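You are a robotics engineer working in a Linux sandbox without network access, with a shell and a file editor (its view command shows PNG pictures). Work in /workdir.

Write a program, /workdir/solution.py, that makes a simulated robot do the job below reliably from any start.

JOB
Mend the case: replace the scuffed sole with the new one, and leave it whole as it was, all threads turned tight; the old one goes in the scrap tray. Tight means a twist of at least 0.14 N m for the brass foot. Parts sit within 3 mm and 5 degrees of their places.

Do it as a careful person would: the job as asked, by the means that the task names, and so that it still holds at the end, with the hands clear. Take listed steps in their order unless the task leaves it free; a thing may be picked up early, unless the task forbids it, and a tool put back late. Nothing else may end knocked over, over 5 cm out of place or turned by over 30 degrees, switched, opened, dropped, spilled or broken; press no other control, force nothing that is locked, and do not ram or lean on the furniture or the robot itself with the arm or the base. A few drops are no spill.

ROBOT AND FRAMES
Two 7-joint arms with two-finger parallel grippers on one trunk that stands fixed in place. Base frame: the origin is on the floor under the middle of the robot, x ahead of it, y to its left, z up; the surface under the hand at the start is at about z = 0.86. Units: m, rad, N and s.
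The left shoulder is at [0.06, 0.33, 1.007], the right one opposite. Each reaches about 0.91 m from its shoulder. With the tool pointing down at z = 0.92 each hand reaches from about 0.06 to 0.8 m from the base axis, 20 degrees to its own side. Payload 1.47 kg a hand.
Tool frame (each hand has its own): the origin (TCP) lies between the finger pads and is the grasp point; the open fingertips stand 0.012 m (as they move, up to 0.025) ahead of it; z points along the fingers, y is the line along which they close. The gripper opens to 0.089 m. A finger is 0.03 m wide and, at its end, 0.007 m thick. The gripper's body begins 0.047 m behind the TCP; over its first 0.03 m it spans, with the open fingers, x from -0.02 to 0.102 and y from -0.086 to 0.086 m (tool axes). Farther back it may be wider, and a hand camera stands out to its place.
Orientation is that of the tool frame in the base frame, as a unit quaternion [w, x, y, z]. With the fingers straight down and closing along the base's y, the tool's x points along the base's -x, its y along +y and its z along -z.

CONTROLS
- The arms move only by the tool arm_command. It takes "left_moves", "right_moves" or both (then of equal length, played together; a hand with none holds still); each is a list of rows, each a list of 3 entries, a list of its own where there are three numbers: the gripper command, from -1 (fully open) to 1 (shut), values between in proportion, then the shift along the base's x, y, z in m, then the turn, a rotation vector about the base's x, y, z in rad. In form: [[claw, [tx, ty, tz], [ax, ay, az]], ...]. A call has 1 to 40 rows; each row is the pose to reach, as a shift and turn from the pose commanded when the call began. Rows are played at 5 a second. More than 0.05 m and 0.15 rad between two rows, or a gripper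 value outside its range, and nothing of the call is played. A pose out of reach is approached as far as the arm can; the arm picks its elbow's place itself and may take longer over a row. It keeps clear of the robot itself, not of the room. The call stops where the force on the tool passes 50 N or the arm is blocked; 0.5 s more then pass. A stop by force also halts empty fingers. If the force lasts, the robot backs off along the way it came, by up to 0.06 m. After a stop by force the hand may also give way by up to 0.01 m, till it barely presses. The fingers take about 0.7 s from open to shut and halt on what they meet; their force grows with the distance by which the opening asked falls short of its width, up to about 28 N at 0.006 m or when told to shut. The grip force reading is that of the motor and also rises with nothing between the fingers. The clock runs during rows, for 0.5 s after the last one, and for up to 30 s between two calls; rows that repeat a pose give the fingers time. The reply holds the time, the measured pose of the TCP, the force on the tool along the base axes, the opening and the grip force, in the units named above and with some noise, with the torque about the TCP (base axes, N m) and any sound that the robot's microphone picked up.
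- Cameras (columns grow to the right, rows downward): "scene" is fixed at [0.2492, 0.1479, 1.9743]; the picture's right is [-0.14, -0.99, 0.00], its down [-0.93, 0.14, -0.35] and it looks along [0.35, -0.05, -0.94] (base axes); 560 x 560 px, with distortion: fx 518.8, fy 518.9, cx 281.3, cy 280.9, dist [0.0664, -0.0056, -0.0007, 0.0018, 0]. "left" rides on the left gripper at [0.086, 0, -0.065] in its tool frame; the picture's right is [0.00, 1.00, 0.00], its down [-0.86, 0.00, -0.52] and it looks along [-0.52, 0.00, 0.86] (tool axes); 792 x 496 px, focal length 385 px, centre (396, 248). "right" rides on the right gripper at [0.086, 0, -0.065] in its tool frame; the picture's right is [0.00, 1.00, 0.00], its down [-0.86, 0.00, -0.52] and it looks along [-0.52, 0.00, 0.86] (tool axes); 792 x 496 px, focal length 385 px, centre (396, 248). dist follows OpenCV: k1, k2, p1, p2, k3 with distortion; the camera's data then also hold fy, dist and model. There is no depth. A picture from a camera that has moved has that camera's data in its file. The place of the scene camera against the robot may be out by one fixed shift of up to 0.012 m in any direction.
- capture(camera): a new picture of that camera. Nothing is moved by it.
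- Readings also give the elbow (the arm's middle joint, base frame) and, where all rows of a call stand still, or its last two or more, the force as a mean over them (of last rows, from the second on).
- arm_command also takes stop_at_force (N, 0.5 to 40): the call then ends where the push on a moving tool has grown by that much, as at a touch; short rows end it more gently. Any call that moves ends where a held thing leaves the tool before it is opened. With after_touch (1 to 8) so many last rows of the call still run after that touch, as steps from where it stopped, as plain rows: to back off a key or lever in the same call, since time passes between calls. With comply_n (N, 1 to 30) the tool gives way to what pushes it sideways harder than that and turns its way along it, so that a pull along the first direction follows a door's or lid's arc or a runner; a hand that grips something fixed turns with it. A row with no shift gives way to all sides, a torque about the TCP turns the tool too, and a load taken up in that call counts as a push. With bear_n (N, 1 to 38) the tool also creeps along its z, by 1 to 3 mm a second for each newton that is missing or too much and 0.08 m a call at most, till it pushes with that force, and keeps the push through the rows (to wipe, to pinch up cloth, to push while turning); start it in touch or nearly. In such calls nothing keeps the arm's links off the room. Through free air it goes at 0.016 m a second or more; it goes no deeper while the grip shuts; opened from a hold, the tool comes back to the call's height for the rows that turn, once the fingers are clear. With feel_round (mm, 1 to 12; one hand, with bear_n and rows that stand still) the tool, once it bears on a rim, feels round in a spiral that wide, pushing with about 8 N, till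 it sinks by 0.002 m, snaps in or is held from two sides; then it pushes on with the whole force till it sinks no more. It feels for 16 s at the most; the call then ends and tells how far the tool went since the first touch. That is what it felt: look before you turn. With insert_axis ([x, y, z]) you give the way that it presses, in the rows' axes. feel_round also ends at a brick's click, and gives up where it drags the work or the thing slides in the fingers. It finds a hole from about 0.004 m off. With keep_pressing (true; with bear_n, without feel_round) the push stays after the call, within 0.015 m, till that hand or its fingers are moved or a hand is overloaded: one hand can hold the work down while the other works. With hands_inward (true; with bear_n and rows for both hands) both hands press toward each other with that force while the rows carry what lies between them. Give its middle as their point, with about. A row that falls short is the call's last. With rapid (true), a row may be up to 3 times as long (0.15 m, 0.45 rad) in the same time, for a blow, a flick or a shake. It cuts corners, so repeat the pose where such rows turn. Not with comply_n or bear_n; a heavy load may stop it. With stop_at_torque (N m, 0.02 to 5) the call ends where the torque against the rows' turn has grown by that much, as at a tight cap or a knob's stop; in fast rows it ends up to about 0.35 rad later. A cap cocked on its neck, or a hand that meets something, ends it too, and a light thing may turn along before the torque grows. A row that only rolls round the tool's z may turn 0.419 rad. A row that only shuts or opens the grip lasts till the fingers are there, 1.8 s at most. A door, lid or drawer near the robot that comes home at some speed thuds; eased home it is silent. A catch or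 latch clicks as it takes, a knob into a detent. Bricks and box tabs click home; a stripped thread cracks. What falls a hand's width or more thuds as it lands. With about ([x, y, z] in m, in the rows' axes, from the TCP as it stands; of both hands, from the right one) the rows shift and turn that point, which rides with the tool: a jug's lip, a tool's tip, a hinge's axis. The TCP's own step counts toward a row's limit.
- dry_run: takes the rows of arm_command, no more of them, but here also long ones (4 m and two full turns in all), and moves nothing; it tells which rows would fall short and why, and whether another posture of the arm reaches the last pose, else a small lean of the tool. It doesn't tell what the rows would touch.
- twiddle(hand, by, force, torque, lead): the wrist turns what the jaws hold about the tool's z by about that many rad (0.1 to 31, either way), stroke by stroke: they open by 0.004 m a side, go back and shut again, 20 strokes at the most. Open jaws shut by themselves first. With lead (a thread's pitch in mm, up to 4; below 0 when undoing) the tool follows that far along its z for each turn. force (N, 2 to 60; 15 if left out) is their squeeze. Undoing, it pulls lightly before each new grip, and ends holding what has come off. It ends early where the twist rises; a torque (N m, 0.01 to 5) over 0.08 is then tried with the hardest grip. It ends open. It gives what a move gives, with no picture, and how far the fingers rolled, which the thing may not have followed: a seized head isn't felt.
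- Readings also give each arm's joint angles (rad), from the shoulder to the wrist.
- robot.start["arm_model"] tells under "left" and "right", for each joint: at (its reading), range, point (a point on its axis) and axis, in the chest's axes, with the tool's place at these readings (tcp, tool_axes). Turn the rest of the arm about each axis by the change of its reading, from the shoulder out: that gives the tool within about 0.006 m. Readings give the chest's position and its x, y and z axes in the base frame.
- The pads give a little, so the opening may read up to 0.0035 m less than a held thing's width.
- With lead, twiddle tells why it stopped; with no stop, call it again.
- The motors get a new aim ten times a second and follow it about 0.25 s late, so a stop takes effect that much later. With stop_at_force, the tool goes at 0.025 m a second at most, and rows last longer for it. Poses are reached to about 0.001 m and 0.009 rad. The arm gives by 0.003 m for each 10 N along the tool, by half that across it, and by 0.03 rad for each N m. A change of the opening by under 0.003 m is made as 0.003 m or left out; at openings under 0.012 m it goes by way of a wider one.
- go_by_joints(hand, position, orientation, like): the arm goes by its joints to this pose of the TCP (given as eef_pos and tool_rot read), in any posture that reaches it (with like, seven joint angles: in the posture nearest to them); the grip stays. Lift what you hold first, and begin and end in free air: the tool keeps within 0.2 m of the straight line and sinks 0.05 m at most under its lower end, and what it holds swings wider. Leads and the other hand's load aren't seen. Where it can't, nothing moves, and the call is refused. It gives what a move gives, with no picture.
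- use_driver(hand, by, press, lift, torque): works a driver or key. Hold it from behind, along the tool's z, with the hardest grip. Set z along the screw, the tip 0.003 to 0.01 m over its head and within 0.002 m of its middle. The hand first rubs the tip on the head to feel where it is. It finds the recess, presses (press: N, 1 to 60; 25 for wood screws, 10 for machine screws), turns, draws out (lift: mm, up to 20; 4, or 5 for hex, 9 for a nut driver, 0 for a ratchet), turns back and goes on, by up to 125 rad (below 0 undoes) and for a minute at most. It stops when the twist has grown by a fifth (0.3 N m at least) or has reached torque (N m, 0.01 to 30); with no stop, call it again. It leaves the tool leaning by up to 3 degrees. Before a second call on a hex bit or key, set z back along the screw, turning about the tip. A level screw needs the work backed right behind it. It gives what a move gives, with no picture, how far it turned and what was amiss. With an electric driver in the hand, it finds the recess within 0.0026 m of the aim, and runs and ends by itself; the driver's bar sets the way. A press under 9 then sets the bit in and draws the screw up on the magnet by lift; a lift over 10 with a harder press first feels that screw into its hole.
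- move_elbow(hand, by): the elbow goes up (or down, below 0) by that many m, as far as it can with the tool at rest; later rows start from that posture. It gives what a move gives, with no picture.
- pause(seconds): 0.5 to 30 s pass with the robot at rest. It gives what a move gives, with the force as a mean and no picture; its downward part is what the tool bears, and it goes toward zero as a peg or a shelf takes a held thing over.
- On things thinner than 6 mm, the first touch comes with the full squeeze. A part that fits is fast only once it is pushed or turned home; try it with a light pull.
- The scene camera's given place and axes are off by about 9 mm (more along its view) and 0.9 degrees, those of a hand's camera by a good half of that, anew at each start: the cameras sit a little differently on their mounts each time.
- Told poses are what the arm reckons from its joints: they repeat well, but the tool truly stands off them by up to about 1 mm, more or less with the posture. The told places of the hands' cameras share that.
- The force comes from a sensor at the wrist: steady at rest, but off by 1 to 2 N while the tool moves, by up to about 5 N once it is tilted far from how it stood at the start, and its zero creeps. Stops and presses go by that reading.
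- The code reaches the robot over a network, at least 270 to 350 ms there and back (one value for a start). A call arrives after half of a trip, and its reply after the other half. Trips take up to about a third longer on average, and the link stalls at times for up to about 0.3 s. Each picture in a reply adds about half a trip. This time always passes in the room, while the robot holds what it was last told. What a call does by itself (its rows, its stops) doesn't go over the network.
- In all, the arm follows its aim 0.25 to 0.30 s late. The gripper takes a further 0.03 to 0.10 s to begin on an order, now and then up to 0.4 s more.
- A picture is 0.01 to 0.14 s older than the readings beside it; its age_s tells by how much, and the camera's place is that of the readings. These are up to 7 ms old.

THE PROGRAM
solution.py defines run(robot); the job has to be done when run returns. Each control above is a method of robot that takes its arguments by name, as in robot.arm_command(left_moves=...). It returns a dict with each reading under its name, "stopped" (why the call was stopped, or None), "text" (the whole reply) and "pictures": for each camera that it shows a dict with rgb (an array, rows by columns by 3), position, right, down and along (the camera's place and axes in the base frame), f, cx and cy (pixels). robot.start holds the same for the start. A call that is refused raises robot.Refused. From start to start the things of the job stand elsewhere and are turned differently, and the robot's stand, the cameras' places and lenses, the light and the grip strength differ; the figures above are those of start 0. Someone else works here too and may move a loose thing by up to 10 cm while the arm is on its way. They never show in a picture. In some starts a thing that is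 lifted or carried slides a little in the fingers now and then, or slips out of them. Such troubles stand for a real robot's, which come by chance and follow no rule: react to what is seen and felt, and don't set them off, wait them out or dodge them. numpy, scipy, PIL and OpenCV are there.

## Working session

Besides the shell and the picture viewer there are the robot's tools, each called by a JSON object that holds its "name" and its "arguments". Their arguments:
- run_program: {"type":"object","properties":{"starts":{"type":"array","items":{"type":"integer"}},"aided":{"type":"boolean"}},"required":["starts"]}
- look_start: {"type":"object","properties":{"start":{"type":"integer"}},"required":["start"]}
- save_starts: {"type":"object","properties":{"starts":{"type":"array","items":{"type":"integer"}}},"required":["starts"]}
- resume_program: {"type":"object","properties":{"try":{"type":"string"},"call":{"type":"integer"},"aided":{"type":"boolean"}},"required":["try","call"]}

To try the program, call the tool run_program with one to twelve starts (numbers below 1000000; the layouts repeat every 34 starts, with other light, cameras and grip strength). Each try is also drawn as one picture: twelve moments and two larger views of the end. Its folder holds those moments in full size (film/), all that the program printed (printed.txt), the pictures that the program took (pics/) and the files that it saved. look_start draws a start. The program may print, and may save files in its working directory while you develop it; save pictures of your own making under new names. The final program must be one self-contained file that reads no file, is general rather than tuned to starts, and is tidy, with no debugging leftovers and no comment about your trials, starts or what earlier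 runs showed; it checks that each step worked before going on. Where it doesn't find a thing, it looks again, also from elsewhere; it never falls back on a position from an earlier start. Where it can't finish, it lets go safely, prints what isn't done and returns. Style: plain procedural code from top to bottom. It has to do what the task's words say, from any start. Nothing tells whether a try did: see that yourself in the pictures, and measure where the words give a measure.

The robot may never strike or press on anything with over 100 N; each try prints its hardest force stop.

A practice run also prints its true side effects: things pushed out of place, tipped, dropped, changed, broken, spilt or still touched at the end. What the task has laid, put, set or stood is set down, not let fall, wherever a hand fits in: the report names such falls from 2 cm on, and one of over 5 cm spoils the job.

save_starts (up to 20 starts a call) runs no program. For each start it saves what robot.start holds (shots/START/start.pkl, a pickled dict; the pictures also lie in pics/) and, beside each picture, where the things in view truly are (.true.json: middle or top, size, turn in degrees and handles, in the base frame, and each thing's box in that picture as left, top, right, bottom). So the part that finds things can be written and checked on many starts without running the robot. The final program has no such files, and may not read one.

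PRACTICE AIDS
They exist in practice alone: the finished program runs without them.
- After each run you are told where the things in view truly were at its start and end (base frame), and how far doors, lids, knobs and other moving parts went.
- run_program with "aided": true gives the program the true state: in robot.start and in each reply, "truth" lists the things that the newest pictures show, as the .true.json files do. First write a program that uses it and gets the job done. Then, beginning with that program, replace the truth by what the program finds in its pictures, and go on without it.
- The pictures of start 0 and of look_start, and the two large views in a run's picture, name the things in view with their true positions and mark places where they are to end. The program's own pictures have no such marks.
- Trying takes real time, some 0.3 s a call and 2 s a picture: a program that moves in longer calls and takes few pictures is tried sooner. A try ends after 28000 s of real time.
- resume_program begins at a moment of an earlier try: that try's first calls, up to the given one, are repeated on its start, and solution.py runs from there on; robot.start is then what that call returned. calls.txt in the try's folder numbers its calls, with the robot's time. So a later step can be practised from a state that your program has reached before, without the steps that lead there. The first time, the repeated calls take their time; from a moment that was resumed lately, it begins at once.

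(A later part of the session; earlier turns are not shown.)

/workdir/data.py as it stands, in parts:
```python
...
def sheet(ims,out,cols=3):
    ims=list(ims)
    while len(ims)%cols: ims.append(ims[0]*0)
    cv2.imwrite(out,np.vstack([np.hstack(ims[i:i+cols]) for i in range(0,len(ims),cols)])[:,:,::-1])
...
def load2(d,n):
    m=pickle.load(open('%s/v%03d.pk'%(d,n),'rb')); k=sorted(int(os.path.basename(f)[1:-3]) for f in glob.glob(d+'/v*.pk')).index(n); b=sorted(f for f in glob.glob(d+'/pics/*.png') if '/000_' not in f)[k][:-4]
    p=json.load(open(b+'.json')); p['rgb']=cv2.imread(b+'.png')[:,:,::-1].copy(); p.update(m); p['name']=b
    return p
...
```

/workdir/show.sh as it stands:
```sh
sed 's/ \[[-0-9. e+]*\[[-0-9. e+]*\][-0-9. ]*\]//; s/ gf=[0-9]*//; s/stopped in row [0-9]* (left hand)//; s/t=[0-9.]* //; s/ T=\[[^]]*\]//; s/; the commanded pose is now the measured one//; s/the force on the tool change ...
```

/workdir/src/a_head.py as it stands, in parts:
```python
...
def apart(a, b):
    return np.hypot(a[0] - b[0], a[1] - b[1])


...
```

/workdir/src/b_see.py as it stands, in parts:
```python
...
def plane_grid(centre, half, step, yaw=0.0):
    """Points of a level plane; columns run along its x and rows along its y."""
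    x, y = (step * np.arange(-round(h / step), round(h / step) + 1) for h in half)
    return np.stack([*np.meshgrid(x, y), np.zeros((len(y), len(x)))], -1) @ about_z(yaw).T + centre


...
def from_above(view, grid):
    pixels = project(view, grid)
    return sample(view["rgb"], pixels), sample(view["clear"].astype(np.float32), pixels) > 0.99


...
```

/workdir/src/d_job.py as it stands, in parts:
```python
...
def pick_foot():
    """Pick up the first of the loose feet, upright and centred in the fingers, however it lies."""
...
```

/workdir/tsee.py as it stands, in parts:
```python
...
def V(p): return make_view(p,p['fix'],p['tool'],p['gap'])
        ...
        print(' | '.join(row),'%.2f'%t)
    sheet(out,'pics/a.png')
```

{"name": "run_program", "arguments": {"starts": [4,7,13,14,16,17,18,19,20,21], "aided": true}}

```text
start 4: the program ran to its end; ended at 1028 s after 533 calls; force stops 0; side effects: none; picture: runs/013_start4/film.png
truly, at the start (base frame, m): green vanity case middle [0.609, 0.214, 0.92], turned -84.0 degrees; new sole middle [0.758, 0.554, 0.882], turned -27.0 degrees; guard rim middle [0.613, 0.215, 0.968], turned -84.0 degrees; brass foot middle [0.557, 0.291, 0.98], turned -84.0 degrees; brass foot middle [0.575, 0.128, 0.98], turned -84.0 degrees; brass foot middle [0.651, 0.301, 0.98], turned -84.0 degrees; brass foot middle [0.669, 0.138, 0.98], turned -84.0 degrees; scuffed sole middle [0.613, 0.215, 0.974], turned -84.0 degrees; scrap tray top [0.576, -0.098, 0.863], turned -95.0 degrees; scrap tray middle [0.576, -0.098, 0.875], turned -95.0 degrees
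truly, at the end (base frame, m): green vanity case middle [0.471, 0.151, 0.937], turned -106.0 degrees; new sole middle [0.758, 0.554, 0.882], turned -27.0 degrees; guard rim middle [0.461, 0.154, 0.984], turned -106.0 degrees; brass foot middle [0.429, 0.143, 0.98], turned -110.0 degrees; brass foot middle [0.392, 0.088, 0.98], turned -106.0 degrees; brass foot middle [0.523, 0.222, 1.01], turned -108.0 degrees; brass foot middle [0.34, 0.4, 0.868], turned -20.0 degrees; scuffed sole middle [0.459, 0.155, 0.989], turned -106.0 degrees; scrap tray top [0.576, -0.098, 0.863], turned -95.0 degrees
got 0 115; got 1 64; got 2 241; got 3 65; Not done: a foot could not be picked up

start 7: the program ran to its end; ended at 805 s after 419 calls; force stops 0; side effects: none; picture: runs/013_start7/film.png
truly, at the start (base frame, m): green vanity case middle [0.532, 0.143, 0.92], turned -105.0 degrees; new sole middle [0.639, 0.503, 0.882], turned 180.0 degrees; guard rim middle [0.536, 0.141, 0.968], turned -105.0 degrees; brass foot middle [0.512, 0.233, 0.98], turned -105.0 degrees; brass foot middle [0.469, 0.075, 0.98], turned -105.0 degrees; brass foot middle [0.604, 0.208, 0.98], turned -105.0 degrees; brass foot middle [0.561, 0.05, 0.98], turned -105.0 degrees; scuffed sole middle [0.536, 0.141, 0.974], turned -105.0 degrees; scrap tray top [0.565, -0.165, 0.863], turned -86.0 degrees
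truly, at the end (base frame, m): 
got 0 122; got 1 60; got 2 60; got 3 58; got 4 71; got 5 62; Not done: a foot was not found

start 13: the program ran to its end; ended at 1124 s after 613 calls; force stops 0; side effects: none; picture: runs/013_start13/film.png
truly, at the start (base frame, m): green vanity case middle [0.452, 0.215, 0.92], turned -90.0 degrees; new sole middle [0.661, 0.574, 0.882], turned -120.0 degrees; guard rim middle [0.456, 0.215, 0.968], turned -90.0 degrees; brass foot middle [0.409, 0.297, 0.98], turned -90.0 degrees; brass foot middle [0.408, 0.133, 0.98], turned -90.0 degrees; brass foot middle [0.504, 0.297, 0.98], turned -90.0 degrees; brass foot middle [0.503, 0.133, 0.98], turned -90.0 degrees; scuffed sole middle [0.456, 0.215, 0.974], turned -90.0 degrees; scrap tray top [0.633, -0.11, 0.863], turned -64.0 degrees; repair board middle [0.555, 0.505, 0.864], turned -93.0 degrees; scrap tray middle [0.633, -0.11, 0.875], turned -64.0 degrees
truly, at the end (base frame, m): green vanity case middle [0.452, 0.216, 0.92], turned -90.0 degrees; new sole middle [0.661, 0.574, 0.882], turned -120.0 degrees; guard rim middle [0.456, 0.216, 0.968], turned -90.0 degrees; brass foot middle [0.28, 0.44, 0.868], turned -53.0 degrees; brass foot middle [0.408, 0.134, 0.98], turned -90.0 degrees; brass foot middle [0.504, 0.297, 0.98], turned -90.0 degrees; brass foot middle [0.335, 0.505, 0.868], turned 26.0 degrees; scuffed sole middle [0.456, 0.216, 0.974], turned -90.0 degrees; repair board middle [0.555, 0.505, 0.864], turned -93.0 degrees
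got 0 57; got 1 66; got 2 167; got 3 108; got 4 91; got 5 237; got 6 59; Not done: test over

start 14: the program ran to its end; ended at 1150 s after 605 calls; force stops 0; side effects: none; picture: runs/013_start14/film.png
truly, at the start (base frame, m): green vanity case middle [0.546, 0.181, 0.92], turned -70.0 degrees; new sole middle [0.601, 0.478, 0.882], turned -36.0 degrees; guard rim middle [0.55, 0.182, 0.968], turned -70.0 degrees; brass foot middle [0.478, 0.244, 0.98], turned -70.0 degrees; brass foot middle [0.533, 0.089, 0.98], turned -70.0 degrees; brass foot middle [0.567, 0.276, 0.98], turned -70.0 degrees; brass foot middle [0.622, 0.121, 0.98], turned -70.0 degrees; scuffed sole middle [0.55, 0.182, 0.974], turned -70.0 degrees; scrap tray top [0.603, -0.123, 0.863], turned -94.0 degrees; scrap tray middle [0.603, -0.123, 0.875], turned -94.0 degrees
truly, at the end (base frame, m): green vanity case middle [0.546, 0.181, 0.92], turned -70.0 degrees; new sole middle [0.601, 0.478, 0.882], turned -36.0 degrees; guard rim middle [0.55, 0.182, 0.968], turned -70.0 degrees; brass foot middle [0.327, 0.133, 0.868], turned -147.0 degrees; brass foot middle [0.532, 0.089, 0.98], turned -70.0 degrees; brass foot middle [0.567, 0.276, 0.98], turned -70.0 degrees; brass foot middle [0.348, 0.271, 0.868], turned -88.0 degrees; scuffed sole middle [0.55, 0.182, 0.974], turned -70.0 degrees; scrap tray top [0.603, -0.123, 0.863], turned -94.0 degrees
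got 0 201; got 1 131; got 2 61; got 3 63; got 4 63; got 5 190; got 6 112; Not done: test over

start 16: the program ran to its end; ended at 586 s after 312 calls; force stops 0; side effects: vanity foot is still touched; picture: runs/013_start16/film.png
truly, at the start (base frame, m): green vanity case middle [0.617, 0.142, 0.92], turned -136.0 degrees; new sole middle [0.547, 0.52, 0.882], turned -101.0 degrees; guard rim middle [0.62, 0.138, 0.968], turned -136.0 degrees; brass foot middle [0.646, 0.23, 0.98], turned -136.0 degrees; brass foot middle [0.528, 0.115, 0.98], turned -136.0 degrees; brass foot middle [0.712, 0.162, 0.98], turned -136.0 degrees; brass foot middle [0.595, 0.047, 0.98], turned -136.0 degrees; scuffed sole middle [0.62, 0.138, 0.974], turned -136.0 degrees; scrap tray top [0.55, -0.186, 0.863], turned -69.0 degrees; scrap tray middle [0.55, -0.186, 0.875], turned -69.0 degrees
truly, at the end (base frame, m): green vanity case middle [0.566, 0.152, 0.92], turned -136.0 degrees; new sole middle [0.547, 0.52, 0.882], turned -101.0 degrees; guard rim middle [0.569, 0.148, 0.968], turned -136.0 degrees; brass foot middle [0.125, 0.253, 0.748], turned -41.0 degrees; brass foot middle [0.477, 0.125, 0.98], turned -136.0 degrees; brass foot middle [0.661, 0.172, 0.98], turned -136.0 degrees; brass foot middle [0.341, 0.445, 0.868], turned -25.0 degrees; scuffed sole middle [0.569, 0.148, 0.974], turned -136.0 degrees; scrap tray top [0.55, -0.186, 0.863], turned -69.0 degrees; repair board middle [0.565, 0.494, 0.864], turned -95.0 degrees
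got 0 199; got 1 61; Not done: a foot was not found

start 17: the program ran to its end; ended at 151 s after 75 calls; force stops 0; side effects: none; picture: runs/013_start17/film.png
truly, at the start (base frame, m): green vanity case middle [0.575, 0.141, 0.92], turned -43.0 degrees; new sole middle [0.647, 0.533, 0.882], turned -105.0 degrees; guard rim middle [0.578, 0.145, 0.968], turned -43.0 degrees; brass foot middle [0.486, 0.166, 0.98], turned -43.0 degrees; brass foot middle [0.606, 0.054, 0.98], turned -43.0 degrees; brass foot middle [0.551, 0.235, 0.98], turned -43.0 degrees; brass foot middle [0.671, 0.124, 0.98], turned -43.0 degrees; scuffed sole middle [0.578, 0.145, 0.974], turned -43.0 degrees; scrap tray top [0.662, -0.177, 0.863], turned -116.0 degrees; scrap tray middle [0.662, -0.177, 0.875], turned -116.0 degrees
truly, at the end (base frame, m): green vanity case middle [0.545, 0.151, 0.92], turned -43.0 degrees; new sole middle [0.647, 0.533, 0.882], turned -105.0 degrees; guard rim middle [0.549, 0.155, 0.968], turned -43.0 degrees; brass foot middle [0.456, 0.176, 0.983], turned 172.0 degrees; brass foot middle [0.576, 0.064, 0.98], turned -43.0 degrees; brass foot middle [0.521, 0.245, 0.98], turned -43.0 degrees; brass foot middle [0.641, 0.134, 0.98], turned -43.0 degrees; scuffed sole middle [0.549, 0.155, 0.974], turned -43.0 degrees; scrap tray top [0.662, -0.177, 0.863], turned -116.0 degrees; repair board middle [0.606, 0.487, 0.864], turned -88.0 degrees
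Not done: there is no room left on the table

start 18: the program ran to its end; ended at 993 s after 525 calls; force stops 0; side effects: none; picture: runs/013_start18/film.png
truly, at the start (base frame, m): green vanity case middle [0.511, 0.091, 0.92], turned -120.0 degrees; new sole middle [0.668, 0.374, 0.882], turned -46.0 degrees; guard rim middle [0.515, 0.089, 0.968], turned -120.0 degrees; brass foot middle [0.514, 0.183, 0.98], turned -120.0 degrees; brass foot middle [0.433, 0.041, 0.98], turned -120.0 degrees; brass foot middle [0.596, 0.136, 0.98], turned -120.0 degrees; brass foot middle [0.515, -0.006, 0.98], turned -120.0 degrees; scuffed sole middle [0.515, 0.089, 0.974], turned -120.0 degrees; scrap tray top [0.71, -0.214, 0.863], turned -86.0 degrees
truly, at the end (base frame, m): green vanity case middle [0.511, 0.091, 0.92], turned -120.0 degrees; new sole middle [0.669, 0.374, 0.882], turned -46.0 degrees; guard rim middle [0.515, 0.089, 0.968], turned -120.0 degrees; brass foot middle [0.316, 0.195, 0.868], turned 107.0 degrees; brass foot middle [0.433, 0.042, 0.98], turned -120.0 degrees; brass foot middle [0.597, 0.137, 0.98], turned -120.0 degrees; brass foot middle [0.315, 0.455, 0.868], turned -25.0 degrees; scuffed sole middle [0.515, 0.089, 0.974], turned -120.0 degrees; scrap tray top [0.71, -0.214, 0.863], turned -86.0 degrees; repair board middle [0.619, 0.446, 0.864], turned -113.0 degrees
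got 0 61; got 1 61; got 2 260; got 3 153; got 4 60; Not done: a foot was not found

start 19: the program ran to its end; ended at 1138 s after 613 calls; force stops 0; side effects: none; picture: runs/013_start19/film.png
truly, at the start (base frame, m): green vanity case middle [0.513, 0.012, 0.92], turned -90.0 degrees; new sole middle [0.595, 0.343, 0.882], turned 99.0 degrees; guard rim middle [0.518, 0.012, 0.968], turned -90.0 degrees; brass foot middle [0.47, 0.094, 0.98], turned -90.0 degrees; brass foot middle [0.471, -0.07, 0.98], turned -90.0 degrees; brass foot middle [0.565, 0.094, 0.98], turned -90.0 degrees; brass foot middle [0.566, -0.07, 0.98], turned -90.0 degrees; scuffed sole middle [0.518, 0.012, 0.974], turned -90.0 degrees; scrap tray top [0.621, -0.273, 0.863], turned -70.0 degrees
truly, at the end (base frame, m): green vanity case middle [0.491, 0.032, 0.92], turned -90.0 degrees; new sole middle [0.605, 0.348, 0.882], turned 96.0 degrees; guard rim middle [0.496, 0.032, 0.968], turned -90.0 degrees; brass foot middle [0.34, 0.375, 0.868], turned -171.0 degrees; brass foot middle [0.449, -0.051, 0.98], turned -90.0 degrees; brass foot middle [0.542, 0.114, 0.98], turned -90.0 degrees; scuffed sole middle [0.496, 0.032, 0.974], turned -90.0 degrees; scrap tray top [0.621, -0.273, 0.863], turned -70.0 degrees; repair board middle [0.564, 0.319, 0.864], turned -95.0 degrees
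got 0 109; got 1 66; got 2 221; got 3 38; got 4 70; got 5 297; Not done: test over

start 20: the program ran to its end; ended at 370 s after 184 calls; force stops 0; side effects: none; picture: runs/013_start20/film.png
truly, at the start (base frame, m): green vanity case middle [0.585, 0.2, 0.92], turned -54.0 degrees; new sole middle [0.655, 0.58, 0.882], turned 66.0 degrees; guard rim middle [0.588, 0.203, 0.968], turned -54.0 degrees; brass foot middle [0.501, 0.241, 0.98], turned -54.0 degrees; brass foot middle [0.599, 0.109, 0.98], turned -54.0 degrees; brass foot middle [0.578, 0.297, 0.98], turned -54.0 degrees; brass foot middle [0.675, 0.165, 0.98], turned -54.0 degrees; scuffed sole middle [0.588, 0.203, 0.974], turned -54.0 degrees; scrap tray top [0.571, -0.112, 0.863], turned -93.0 degrees; scrap tray middle [0.571, -0.112, 0.875], turned -93.0 degrees
truly, at the end (base frame, m): green vanity case middle [0.584, 0.201, 0.92], turned -54.0 degrees; new sole middle [0.655, 0.58, 0.882], turned 66.0 degrees; guard rim middle [0.587, 0.203, 0.968], turned -54.0 degrees; brass foot middle [0.39, 0.097, 0.871], turned 142.0 degrees; brass foot middle [0.598, 0.109, 0.98], turned -54.0 degrees; brass foot middle [0.577, 0.297, 0.98], turned -54.0 degrees; brass foot middle [0.331, 0.39, 0.868], turned 10.0 degrees; scuffed sole middle [0.587, 0.203, 0.974], turned -54.0 degrees; scrap tray top [0.571, -0.112, 0.863], turned -93.0 degrees; repair board middle [0.607, 0.51, 0.864], turned -92.0 degrees
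Not done: a foot was not found

start 21: the program ran to its end; ended at 1090 s after 563 calls; force stops 0; side effects: none; picture: runs/013_start21/film.png
truly, at the start (base frame, m): green vanity case middle [0.628, 0.096, 0.92], turned -92.0 degrees; new sole middle [0.569, 0.415, 0.882], turned 124.0 degrees; guard rim middle [0.633, 0.096, 0.968], turned -92.0 degrees; brass foot middle [0.588, 0.18, 0.98], turned -92.0 degrees; brass foot middle [0.583, 0.016, 0.98], turned -92.0 degrees; brass foot middle [0.683, 0.177, 0.98], turned -92.0 degrees; brass foot middle [0.678, 0.013, 0.98], turned -92.0 degrees; scuffed sole middle [0.633, 0.096, 0.974], turned -92.0 degrees; scrap tray top [0.556, -0.246, 0.863], turned -97.0 degrees; scrap tray middle [0.556, -0.246, 0.875], turned -97.0 degrees
truly, at the end (base frame, m): green vanity case middle [0.56, 0.127, 0.92], turned -92.0 degrees; new sole middle [0.569, 0.415, 0.882], turned 124.0 degrees; guard rim middle [0.565, 0.127, 0.968], turned -92.0 degrees; brass foot middle [0.395, 0.44, 0.868], turned 7.0 degrees; brass foot middle [0.514, 0.047, 0.98], turned -92.0 degrees; brass foot middle [0.615, 0.207, 0.98], turned -92.0 degrees; brass foot middle [0.345, 0.375, 0.868], turned -41.0 degrees; scuffed sole middle [0.565, 0.127, 0.974], turned -92.0 degrees; scrap tray top [0.556, -0.246, 0.863], turned -97.0 degrees; repair board middle [0.619, 0.427, 0.864], turned -91.0 degrees
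got 0 62; got 1 30; got 2 128; got 3 192; got 4 64; got 5 184; got 6 64; Not done: test over
```

```bash
cd /workdir; cat > ev.sh <<'E'
# events after the last DROP (or last n lines)
L=runs/$1/log.txt; a=$(grep -n "${3:-DROP}" $L | tail -1 | cut -d: -f1); tail -n +${a:-1} $L | grep "^<<\|DROP\|foot seen\|bore\|widths\|  fetch\|foot \[\|left the tool\|leant\|out of reach\|look" | sed 's/array//g; s/foot \([0-9]* [-0-9]* [0-9]*\)/F \1/g; s/; scu.*//; s/look left look<//; s/<pick_foot.*//' | sh show.sh 140 | awk '/^#[0-9]* find_foot/{printf "%s ",$1; next} /^#[0-9]* pick_foot/{printf "%s ",$1; next} {sub(/^ +/,""); print}' | head -${2:-30}
E
echo "--4"; sh ev.sh 013_start4 26; for s in 7 18; do echo "--$s"; sh ev.sh 013_start$s 12; done; echo "--20"; sh ev.sh 013_start20 14 "left the tool"
```

```text
--4
DROP 4 [630. 179. 860.] 0.85
#398 foot seen [589.9 214.1 965. ]
foot seen [584.3 149.  965. ]
foot seen [618. 320. 965.]
#400 foot seen [584.4 218.5 965. ]
fetch 0.0 -0.2 0.035 0.004
<< fetch_foot   F 592 217 973 -87/0; F 585 145 980 -71/0; F 621 331 980 -71/0; F 340 400 868 -20/0
#409 foot seen [583.4 218.4 965. ]
fetch 0.0 -0.2 0.035 0.004
<< fetch_foot   F 592 217 973 -87/0; F 585 145 980 -71/0; F 621 331 980 -71/0; F 340 400 868 -20/0
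#418 foot seen [584.4 218.5 965. ]
fetch 0.0 -0.2 0.035 0.004
<< fetch_foot   F 592 217 973 -87/0; F 585 145 980 -71/0; F 621 331 980 -71/0; F 340 400 868 -20/0
#427 foot seen [594.  239.7 965. ]
fetch -45.0 -0.2 0.034 0.003
<< fetch_foot   F 590 217 973 -86/0; F 583 143 980 -71/0; F 618 329 980 -71/0; F 340 400 868 -20/0
#437 foot seen [595.5 243.9 965. ]
fetch -45.0 -0.2 0.035 0.004
<< fetch_foot   F 591 217 973 -86/0; F 584 144 980 -71/0; F 619 330 980 -71/0; F 340 400 868 -20/0
#447 foot seen [596.4 245.  965. ]
fetch -45.0 -0.2 0.035 0.003
<< fetch_foot   F 592 218 973 -86/0; F 585 144 980 -70/0; F 620 331 980 -70/0; F 340 400 868 -20/0
#457 foot seen [653.9 340.2 860. ]
foot seen [672.9 347.2 860. ]
foot seen [692.9 346.2 860. ]
#459 foot seen [617.6 324.  965. ]
--7
DROP 6 [563. 237. 860.] 0.85
#396 foot seen [535.7 324.5 860. ]
#398 #400 foot seen [535.6 323.8 860. ]
#402 foot seen [530.1 320.5 860. ]
#404 #406 #408 foot seen [537.2 324.  860. ]
#410 #412 foot seen [535.8 323.4 860. ]
#414 #416 #418 --18
DROP 5 [589. 150. 860.] 0.96
#476 #478 #480 #482 foot seen [638.  308.6 860. ]
#484 foot seen [630.2 308.9 860. ]
fetch 0.0 0.0 0.046 0.02
<< fetch_foot   F 316 195 868 107/146; F 433 42 980 -120/0; F 597 137 980 -120/0; F 315 455 868 -25/0
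#500 #502 foot seen [321.7 193.5 860. ]
foot seen [684.7 381.5 860. ]
#504 #506 #508 foot seen [317.6 188.  860. ]
#510 foot seen [322.3 201.9 860. ]
#512 #514 #516 #518 #520 #522 #524 --20
#117 l 8r{'_force': 9} -> p=[394.2 395.9 902.6] f=22.60 l=0.23 F=[-0.1, -0.8, 0.3] gap=0.0000 j=0.5,-0.5,-0.7,2.6,-0.4,1.0,0.5 : the held th
#122 foot seen [396.6 397.7 860. ]
#125 foot [395.1 395.7 860. ] [-2.6 -2.   0. ] 1.0
bore 0.21
widths [(0.0221), (0.0221)]
widths [(0.0221), (0.0221), (0.0221)]
<< pick_foot   F 395 395 888 50/1; F 598 109 980 -54/0; F 577 297 980 -54/0; F 331 390 868 10/0
DROP 0 [451. 319. 860.] 0.51
#143 foot seen [411.9 315.7 860. ]
#145 foot seen [411.9 316.5 860. ]
fetch 90.0 -0.37 0.03 0.031
<< fetch_foot   F 390 97 871 142/90; F 598 109 980 -54/0; F 577 297 980 -54/0; F 331 390 868 10/0
#161 #163 #165 foot seen [390.3  97.8 860. ]
#167 #169 foot seen [392.7  98.8 860. ]
```

```bash
cd /workdir && cat > crop.py <<'E'
from tsee import *
import sys
ims=[]
for a in sys.argv[1:]:
    d,n,x,y,*z=a.split(','); p=load2('runs/'+d,int(n)); v=V(p); c=np.array([int(x)/1000,int(y)/1000,int(z[0])/1000 if z else .87])
    g=plane_grid(c,(.045,.045),.0005); im,seen=from_above(v,g); r=(im+4)/p['wood']; im=np.clip(im,0,255).astype(np.uint8).copy()
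    m=seen&(r[...,2]<0.66*r[...,1])&(r[...,1]>0.68*r[...,0]); im2=im//3; im2[m]=255
    cv2.putText(im,a[9:],(2,12),0,0.4,(255,255,255),1); ims.append(np.vstack([im,im2]))
    print(a,[(np.round(np.array(x['centre'])*1000).tolist(),x.get('tilt')) for x in p['truth'] if x['name']=='brass foot' and apart(x['centre'],c)<.05],np.round(p['wood']))
sheet(ims,'pics/a.png',6)
E
python crop.py 013_start4,400,590,215,975 013_start7,398,535,324 013_start7,400,535,324 013_start18,504,318,193 013_start20,161,390,97 013_start20,167,390,97; sed -n "$(grep -n '^#400 ' runs/013_start4/log.txt | cut -d: -f1),+12p" runs/013_start4/log.txt | sh show.sh 150
```

```text
013_start4,400,590,215,975 [([592.0, 217.0, 973.0], 0)] [200. 154. 107.]
013_start7,398,535,324 [] [201. 160. 116.]
013_start7,400,535,324 [] [201. 160. 116.]
013_start18,504,318,193 [([316.0, 195.0, 868.0], 146)] [211. 156. 108.]
013_start20,161,390,97 [([390.0, 97.0, 871.0], 90)] [182. 143.  98.]
013_start20,167,390,97 [([390.0, 97.0, 871.0], 90)] [182. 143.  98.]
#400 look left look<find_foot<pick_foot
     foot seen [584.4 218.5 965. ]
>> fetch_foot
     fetch 0.0 -0.2 0.035 0.004
#401 l 12r -> p=[ 595.9  218.2 1050.1] f=0.12 l=11.36 F=[-0.6, -0.2, -0.6] gap=0.0400 j=-0.1,0.5,0.5,1.2,-0.1,1.7,0.3  
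#402 l 2r -> p=[ 595.8  218.8 1034.1] f=0.00 l=11.36 F=[-0.7, 0.3, -0.5] gap=0.0400 j=-0.1,0.5,0.5,1.2,-0.1,1.7,0.3  
#403 l 2r -> p=[ 595.1  218.3 1030.7] f=0.00 l=11.36 F=[-0.2, 0.4, -0.9] gap=0.0400 j=-0.1,0.5,0.5,1.3,-0.1,1.7,0.3  
#404 l 17r{'_force': 4.0} -> p=[ 592.   218.5 1014.2] f=0.00 l=11.14 F=[-1.0, 0.2, 0.1] gap=0.0400 j=-0.1,0.4,0.5,1.3,-0.1,1.6,0.3 : TOUCH
#405 l 3r -> p=[ 597.2  218.5 1043.9] f=0.12 l=11.59 F=[-0.5, -0.1, -0.4] gap=0.0400 j=-0.1,0.5,0.5,1.2,-0.1,1.7,0.3  
#406 l 2r -> p=[ 597.2  218.5 1043.8] f=0.12 l=11.59 F=[-0.6, -0.1, -0.3] gap=0.0360 j=-0.1,0.5,0.5,1.2,-0.1,1.7,0.3  
#407 l 4r -> p=[ 605.6  217.8 1082.8] f=0.12 l=11.59 F=[-0.6, 0.4, -1.0] gap=0.0360 j=-0.1,0.6,0.4,0.9,-0.2,1.9,0.3  
<< fetch_foot   foot 592 217 973 -87/0; foot 585 145 980 -71/0; foot 621 331 980 -71/0; foot 340 400 868 -20/0; scu 603 238 974 -71/0; tray 576 -98 87
#408 l 12r -> p=[ 584.4  218.6 1050.3] f=170.48 l=0.23 F=[-0.9, 0.1, -0.6] gap=0.0600 j=-0.7,0.3,1.1,1.6,-0.3,1.4,-2.9  
```

View /workdir/pics/a.png

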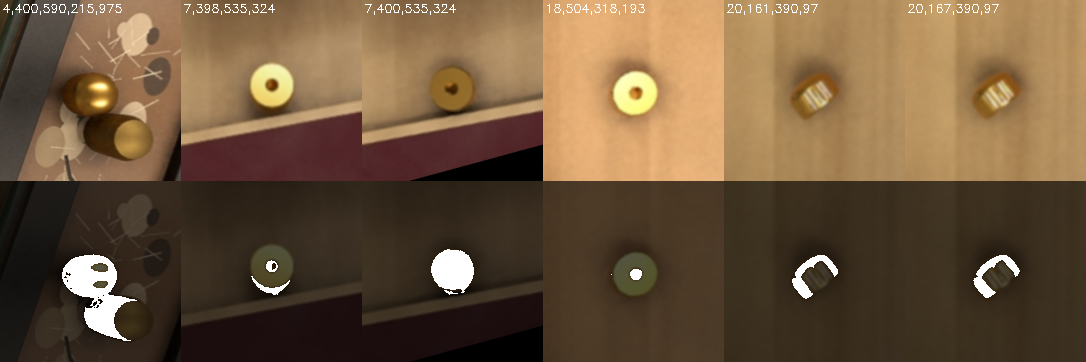

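```bash
cd /workdir && L=runs/013_start4/log.txt; grep -n "^<<" $L | sed 's/^\([0-9]*\):<< \([a-z_]*\).*scu \([0-9 -]*\)\/.*/\1 \2 \3/' | awk '{k=$3" "$4" "$5" "$6; if (k!=p) print; p=k}' | head -12 | cut -c1-100; for d in runs/013_*; do echo -n "$d $(grep -c go_by $d/log.txt)/$(grep -c 'out of reach' $d/log.txt)/$(grep -c leant $d/log.txt); "; done; echo; grep -h -B1 "go_by" runs/013_start13/log.txt | sh show.sh 200 | sed 's/F=.*j=/j=/' | head -9; grep -h "leant" runs/013_*/log.txt | sh show.sh 220 | sed 's/F=.*j=/j=/' | head -8
```

```text
20 slide_case 613 215 974 -84
78 unscrew 613 214 974 -84
334 fetch_foot 603 238 974 -71
584 fetch_foot 601 236 974 -71
598 fetch_foot 601 237 974 -71
612 fetch_foot 603 238 974 -71
641 fetch_foot 560 231 974 -79
658 fetch_foot 537 184 974 -91
678 fetch_foot 460 154 989 -106
702 fetch_foot 459 154 989 -106
715 fetch_foot 459 155 989 -106
runs/013_start13 3/0/0; runs/013_start14 4/0/0; runs/013_start16 2/0/0; runs/013_start17 0/0/0; runs/013_start18 1/0/0; runs/013_start19 5/0/0; runs/013_start20 1/0/0; runs/013_start21 3/0/0; runs/013_start4 1/0/0; runs/013_start7 1/0/0; 
#353 l 3r -> p=[ 377.   -55.3 1094.8] f=-67.74 l=55.15 j=-0.5,-1.0,0.9,2.4,1.7,1.1,-1.4  
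#354 l go_by_joints  -> p=[ 377.   -55.  1094.7] f=-67.38 l=55.12 j=0.6,-0.4,0.2,2.4,1.1,0.4,-1.2  
--
#488 l 3r -> p=[ 376.4  -54.7 1095.1] f=-67.49 l=54.89 j=-1.6,0.5,2.5,2.5,0.0,0.1,-0.4  
#489 l go_by_joints  -> p=[ 377.   -53.9 1095.1] f=-67.67 l=54.91 j=0.6,-0.4,0.2,2.4,1.1,0.4,-1.2  
--
#521 l 3r -> p=[ 376.6  -54.7 1095.4] f=-67.38 l=55.01 j=-0.7,0.8,2.1,2.1,2.0,-0.7,-2.5  
#522 l go_by_joints  -> p=[ 376.3  -55.5 1095. ] f=-67.49 l=54.84 j=0.6,-0.4,0.2,2.4,1.1,0.4,-1.2  
```

```bash
cd /workdir && L=runs/013_start4/log.txt; sed -n '312,334p' $L | sh show.sh 170 | sed 's/j=[-0-9.,]*//' | grep -v "^#[0-9]* look"; grep -h "GOT\|DROP" $L | cut -c1-60 | head -6;  python - <<'E'
import re,glob,numpy as np
for d in sorted(glob.glob('/workdir/runs/013_*')):
    J=np.array([[float(x) for x in m.split(',')] for l in open(d+'/log.txt') if ' l ' in l[:18] for m in re.findall(r' j=([-0-9.,]+)',l)])
    print(d[-2:],'min',J.min(0),'max',J.max(0))
E
```

```text
>> pick_foot
#231 l 15r -> p=[ 596.9  212.4 1050.1] f=-174.73 l=0.23 F=[-0.1, -0.3, -0.6] gap=0.0600   
     foot seen [561.6 268.2 965. ]
#233 l 18r -> p=[ 561.8  268.2 1050.5] f=133.48 l=0.11 F=[-0.3, 0.2, -0.1] gap=0.0600   
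     foot seen [562.  264.2 965. ]
>> fetch_foot
     fetch 112.0 -0.37 0.042 0.005
#235 l 4r -> p=[ 551.2  291.1 1050.1] f=112.59 l=21.77 F=[-0.4, 0.0, -0.7] gap=0.0400   
#236 l 2r -> p=[ 550.9  290.4 1033.6] f=112.49 l=21.60 F=[-0.6, 0.4, -1.1] gap=0.0400   
#237 l 2r -> p=[ 551.1  289.4 1031.9] f=112.49 l=21.60 F=[-0.2, 0.3, -1.0] gap=0.0400   
#238 l 17r{'_force': 4.0} -> p=[558.1 275.2 992.5] f=112.49 l=21.60 F=[-0.2, 0.0, -0.1] gap=0.0400  : TOUCH
#239 l 2r -> p=[557.2 275.8 993.5] f=112.49 l=21.60 F=[-0.2, 0.4, -0.9] gap=0.0404   
#240 l 2r -> p=[557.1 275.8 993.9] f=112.00 l=21.72 F=[-0.6, 0.8, 0.3] gap=0.0272   
#241 l 10r{'_force': 9} -> p=[ 551.7  289.1 1030.3] f=112.49 l=21.60 F=[-0.3, 0.4, -1.2] gap=0.0236   
#242 l 2r -> p=[ 551.5  289.  1049.3] f=112.49 l=21.60 F=[-0.4, 0.6, -0.8] gap=0.0236   
#243 l 31r -> p=[ 392.1  173.8 1049.9] f=-67.32 l=21.94 F=[0.0, 0.4, -0.5] gap=0.0236   
#244 l 4r -> p=[392.2 174.2 930.7] f=-67.15 l=21.93 F=[-0.4, 0.3, -1.0] gap=0.0236   
#245 l 20r{'_force': 4.0} -> p=[392.7 173.5 888.7] f=-67.15 l=21.93 F=[0.1, 0.1, -0.3] gap=0.0236  : TOUCH
#246 l 2r -> p=[392.7 173.6 888.7] f=-67.15 l=21.93 F=[-0.1, 0.2, -0.5] gap=0.0356   
#247 l 4r -> p=[398.3 159.3 926. ] f=-67.15 l=21.78 F=[0.1, 0.7, -0.4] gap=0.0356   
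<< fetch_foot   foot 391 185 868 71/180; foot 585 145 980 -71/0; foot 621 331 980 -71/0; foot 340 400 868 -20/0; scu 603 238 974 -71/0; tray 576 -98 875 -95/0
     DROP 0 [478. 335. 860.] 0.28
     GOT 0 115 [([387, 181, 889], 146), ([575, 127, 980], 0)
     DROP 1 [623. 313. 860.] 0.89
     GOT 1 64 [([385, 189, 889], 146), ([575, 127, 980], 0),
     DROP 2 [597. 212. 860.] 0.72
     GOT 2 241 [([346, 183, 887], 0), ([585, 145, 980], 0), 
13 min [-1.6 -1.4 -1.5  1.1 -0.8 -0.7 -2.8] max [1.5 1.1 2.5 2.9 2.3 2.2 2.8]
14 min [-0.3 -0.8 -1.4  1.2 -0.9  0.6 -2.9] max [1.7 0.5 1.  2.7 1.7 2.2 2.9]
16 min [-2.8 -1.4 -2.2  1.  -1.   0.8 -2.8] max [2.9 0.7 2.  3.  1.1 2.2 2.9]
17 min [ 0.1 -0.8 -1.   1.1 -0.3  1.2 -2.9] max [0.9 0.3 0.3 2.1 0.1 2.1 2.7]
18 min [-1.2 -1.7 -1.6  1.  -1.2  0.4 -2.9] max [1.9 0.6 1.  2.9 1.  2.2 3. ]
19 min [-1.1 -1.4 -2.2  1.1 -1.7 -0.8 -2.9] max [3.  0.8 1.9 2.8 1.3 2.1 2.7]
20 min [-0.  -0.8 -2.7  1.  -0.6  0.9 -2.9] max [2.3 1.  0.5 2.8 1.  2.2 2.7]
21 min [-0.8 -0.9 -2.2  1.  -0.7  0.6 -2.9] max [2.4 0.8 1.4 2.7 0.8 2.2 2.8]
t4 min [-0.7 -0.8 -1.6  0.5 -0.7  0.4 -3. ] max [1.3 0.8 1.1 2.8 0.9 2.2 2.8]
t7 min [-0.4 -1.4 -2.8  1.  -1.   0.4 -3.1] max [2.  0.9 1.1 2.9 0.9 2.2 2.8]
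```

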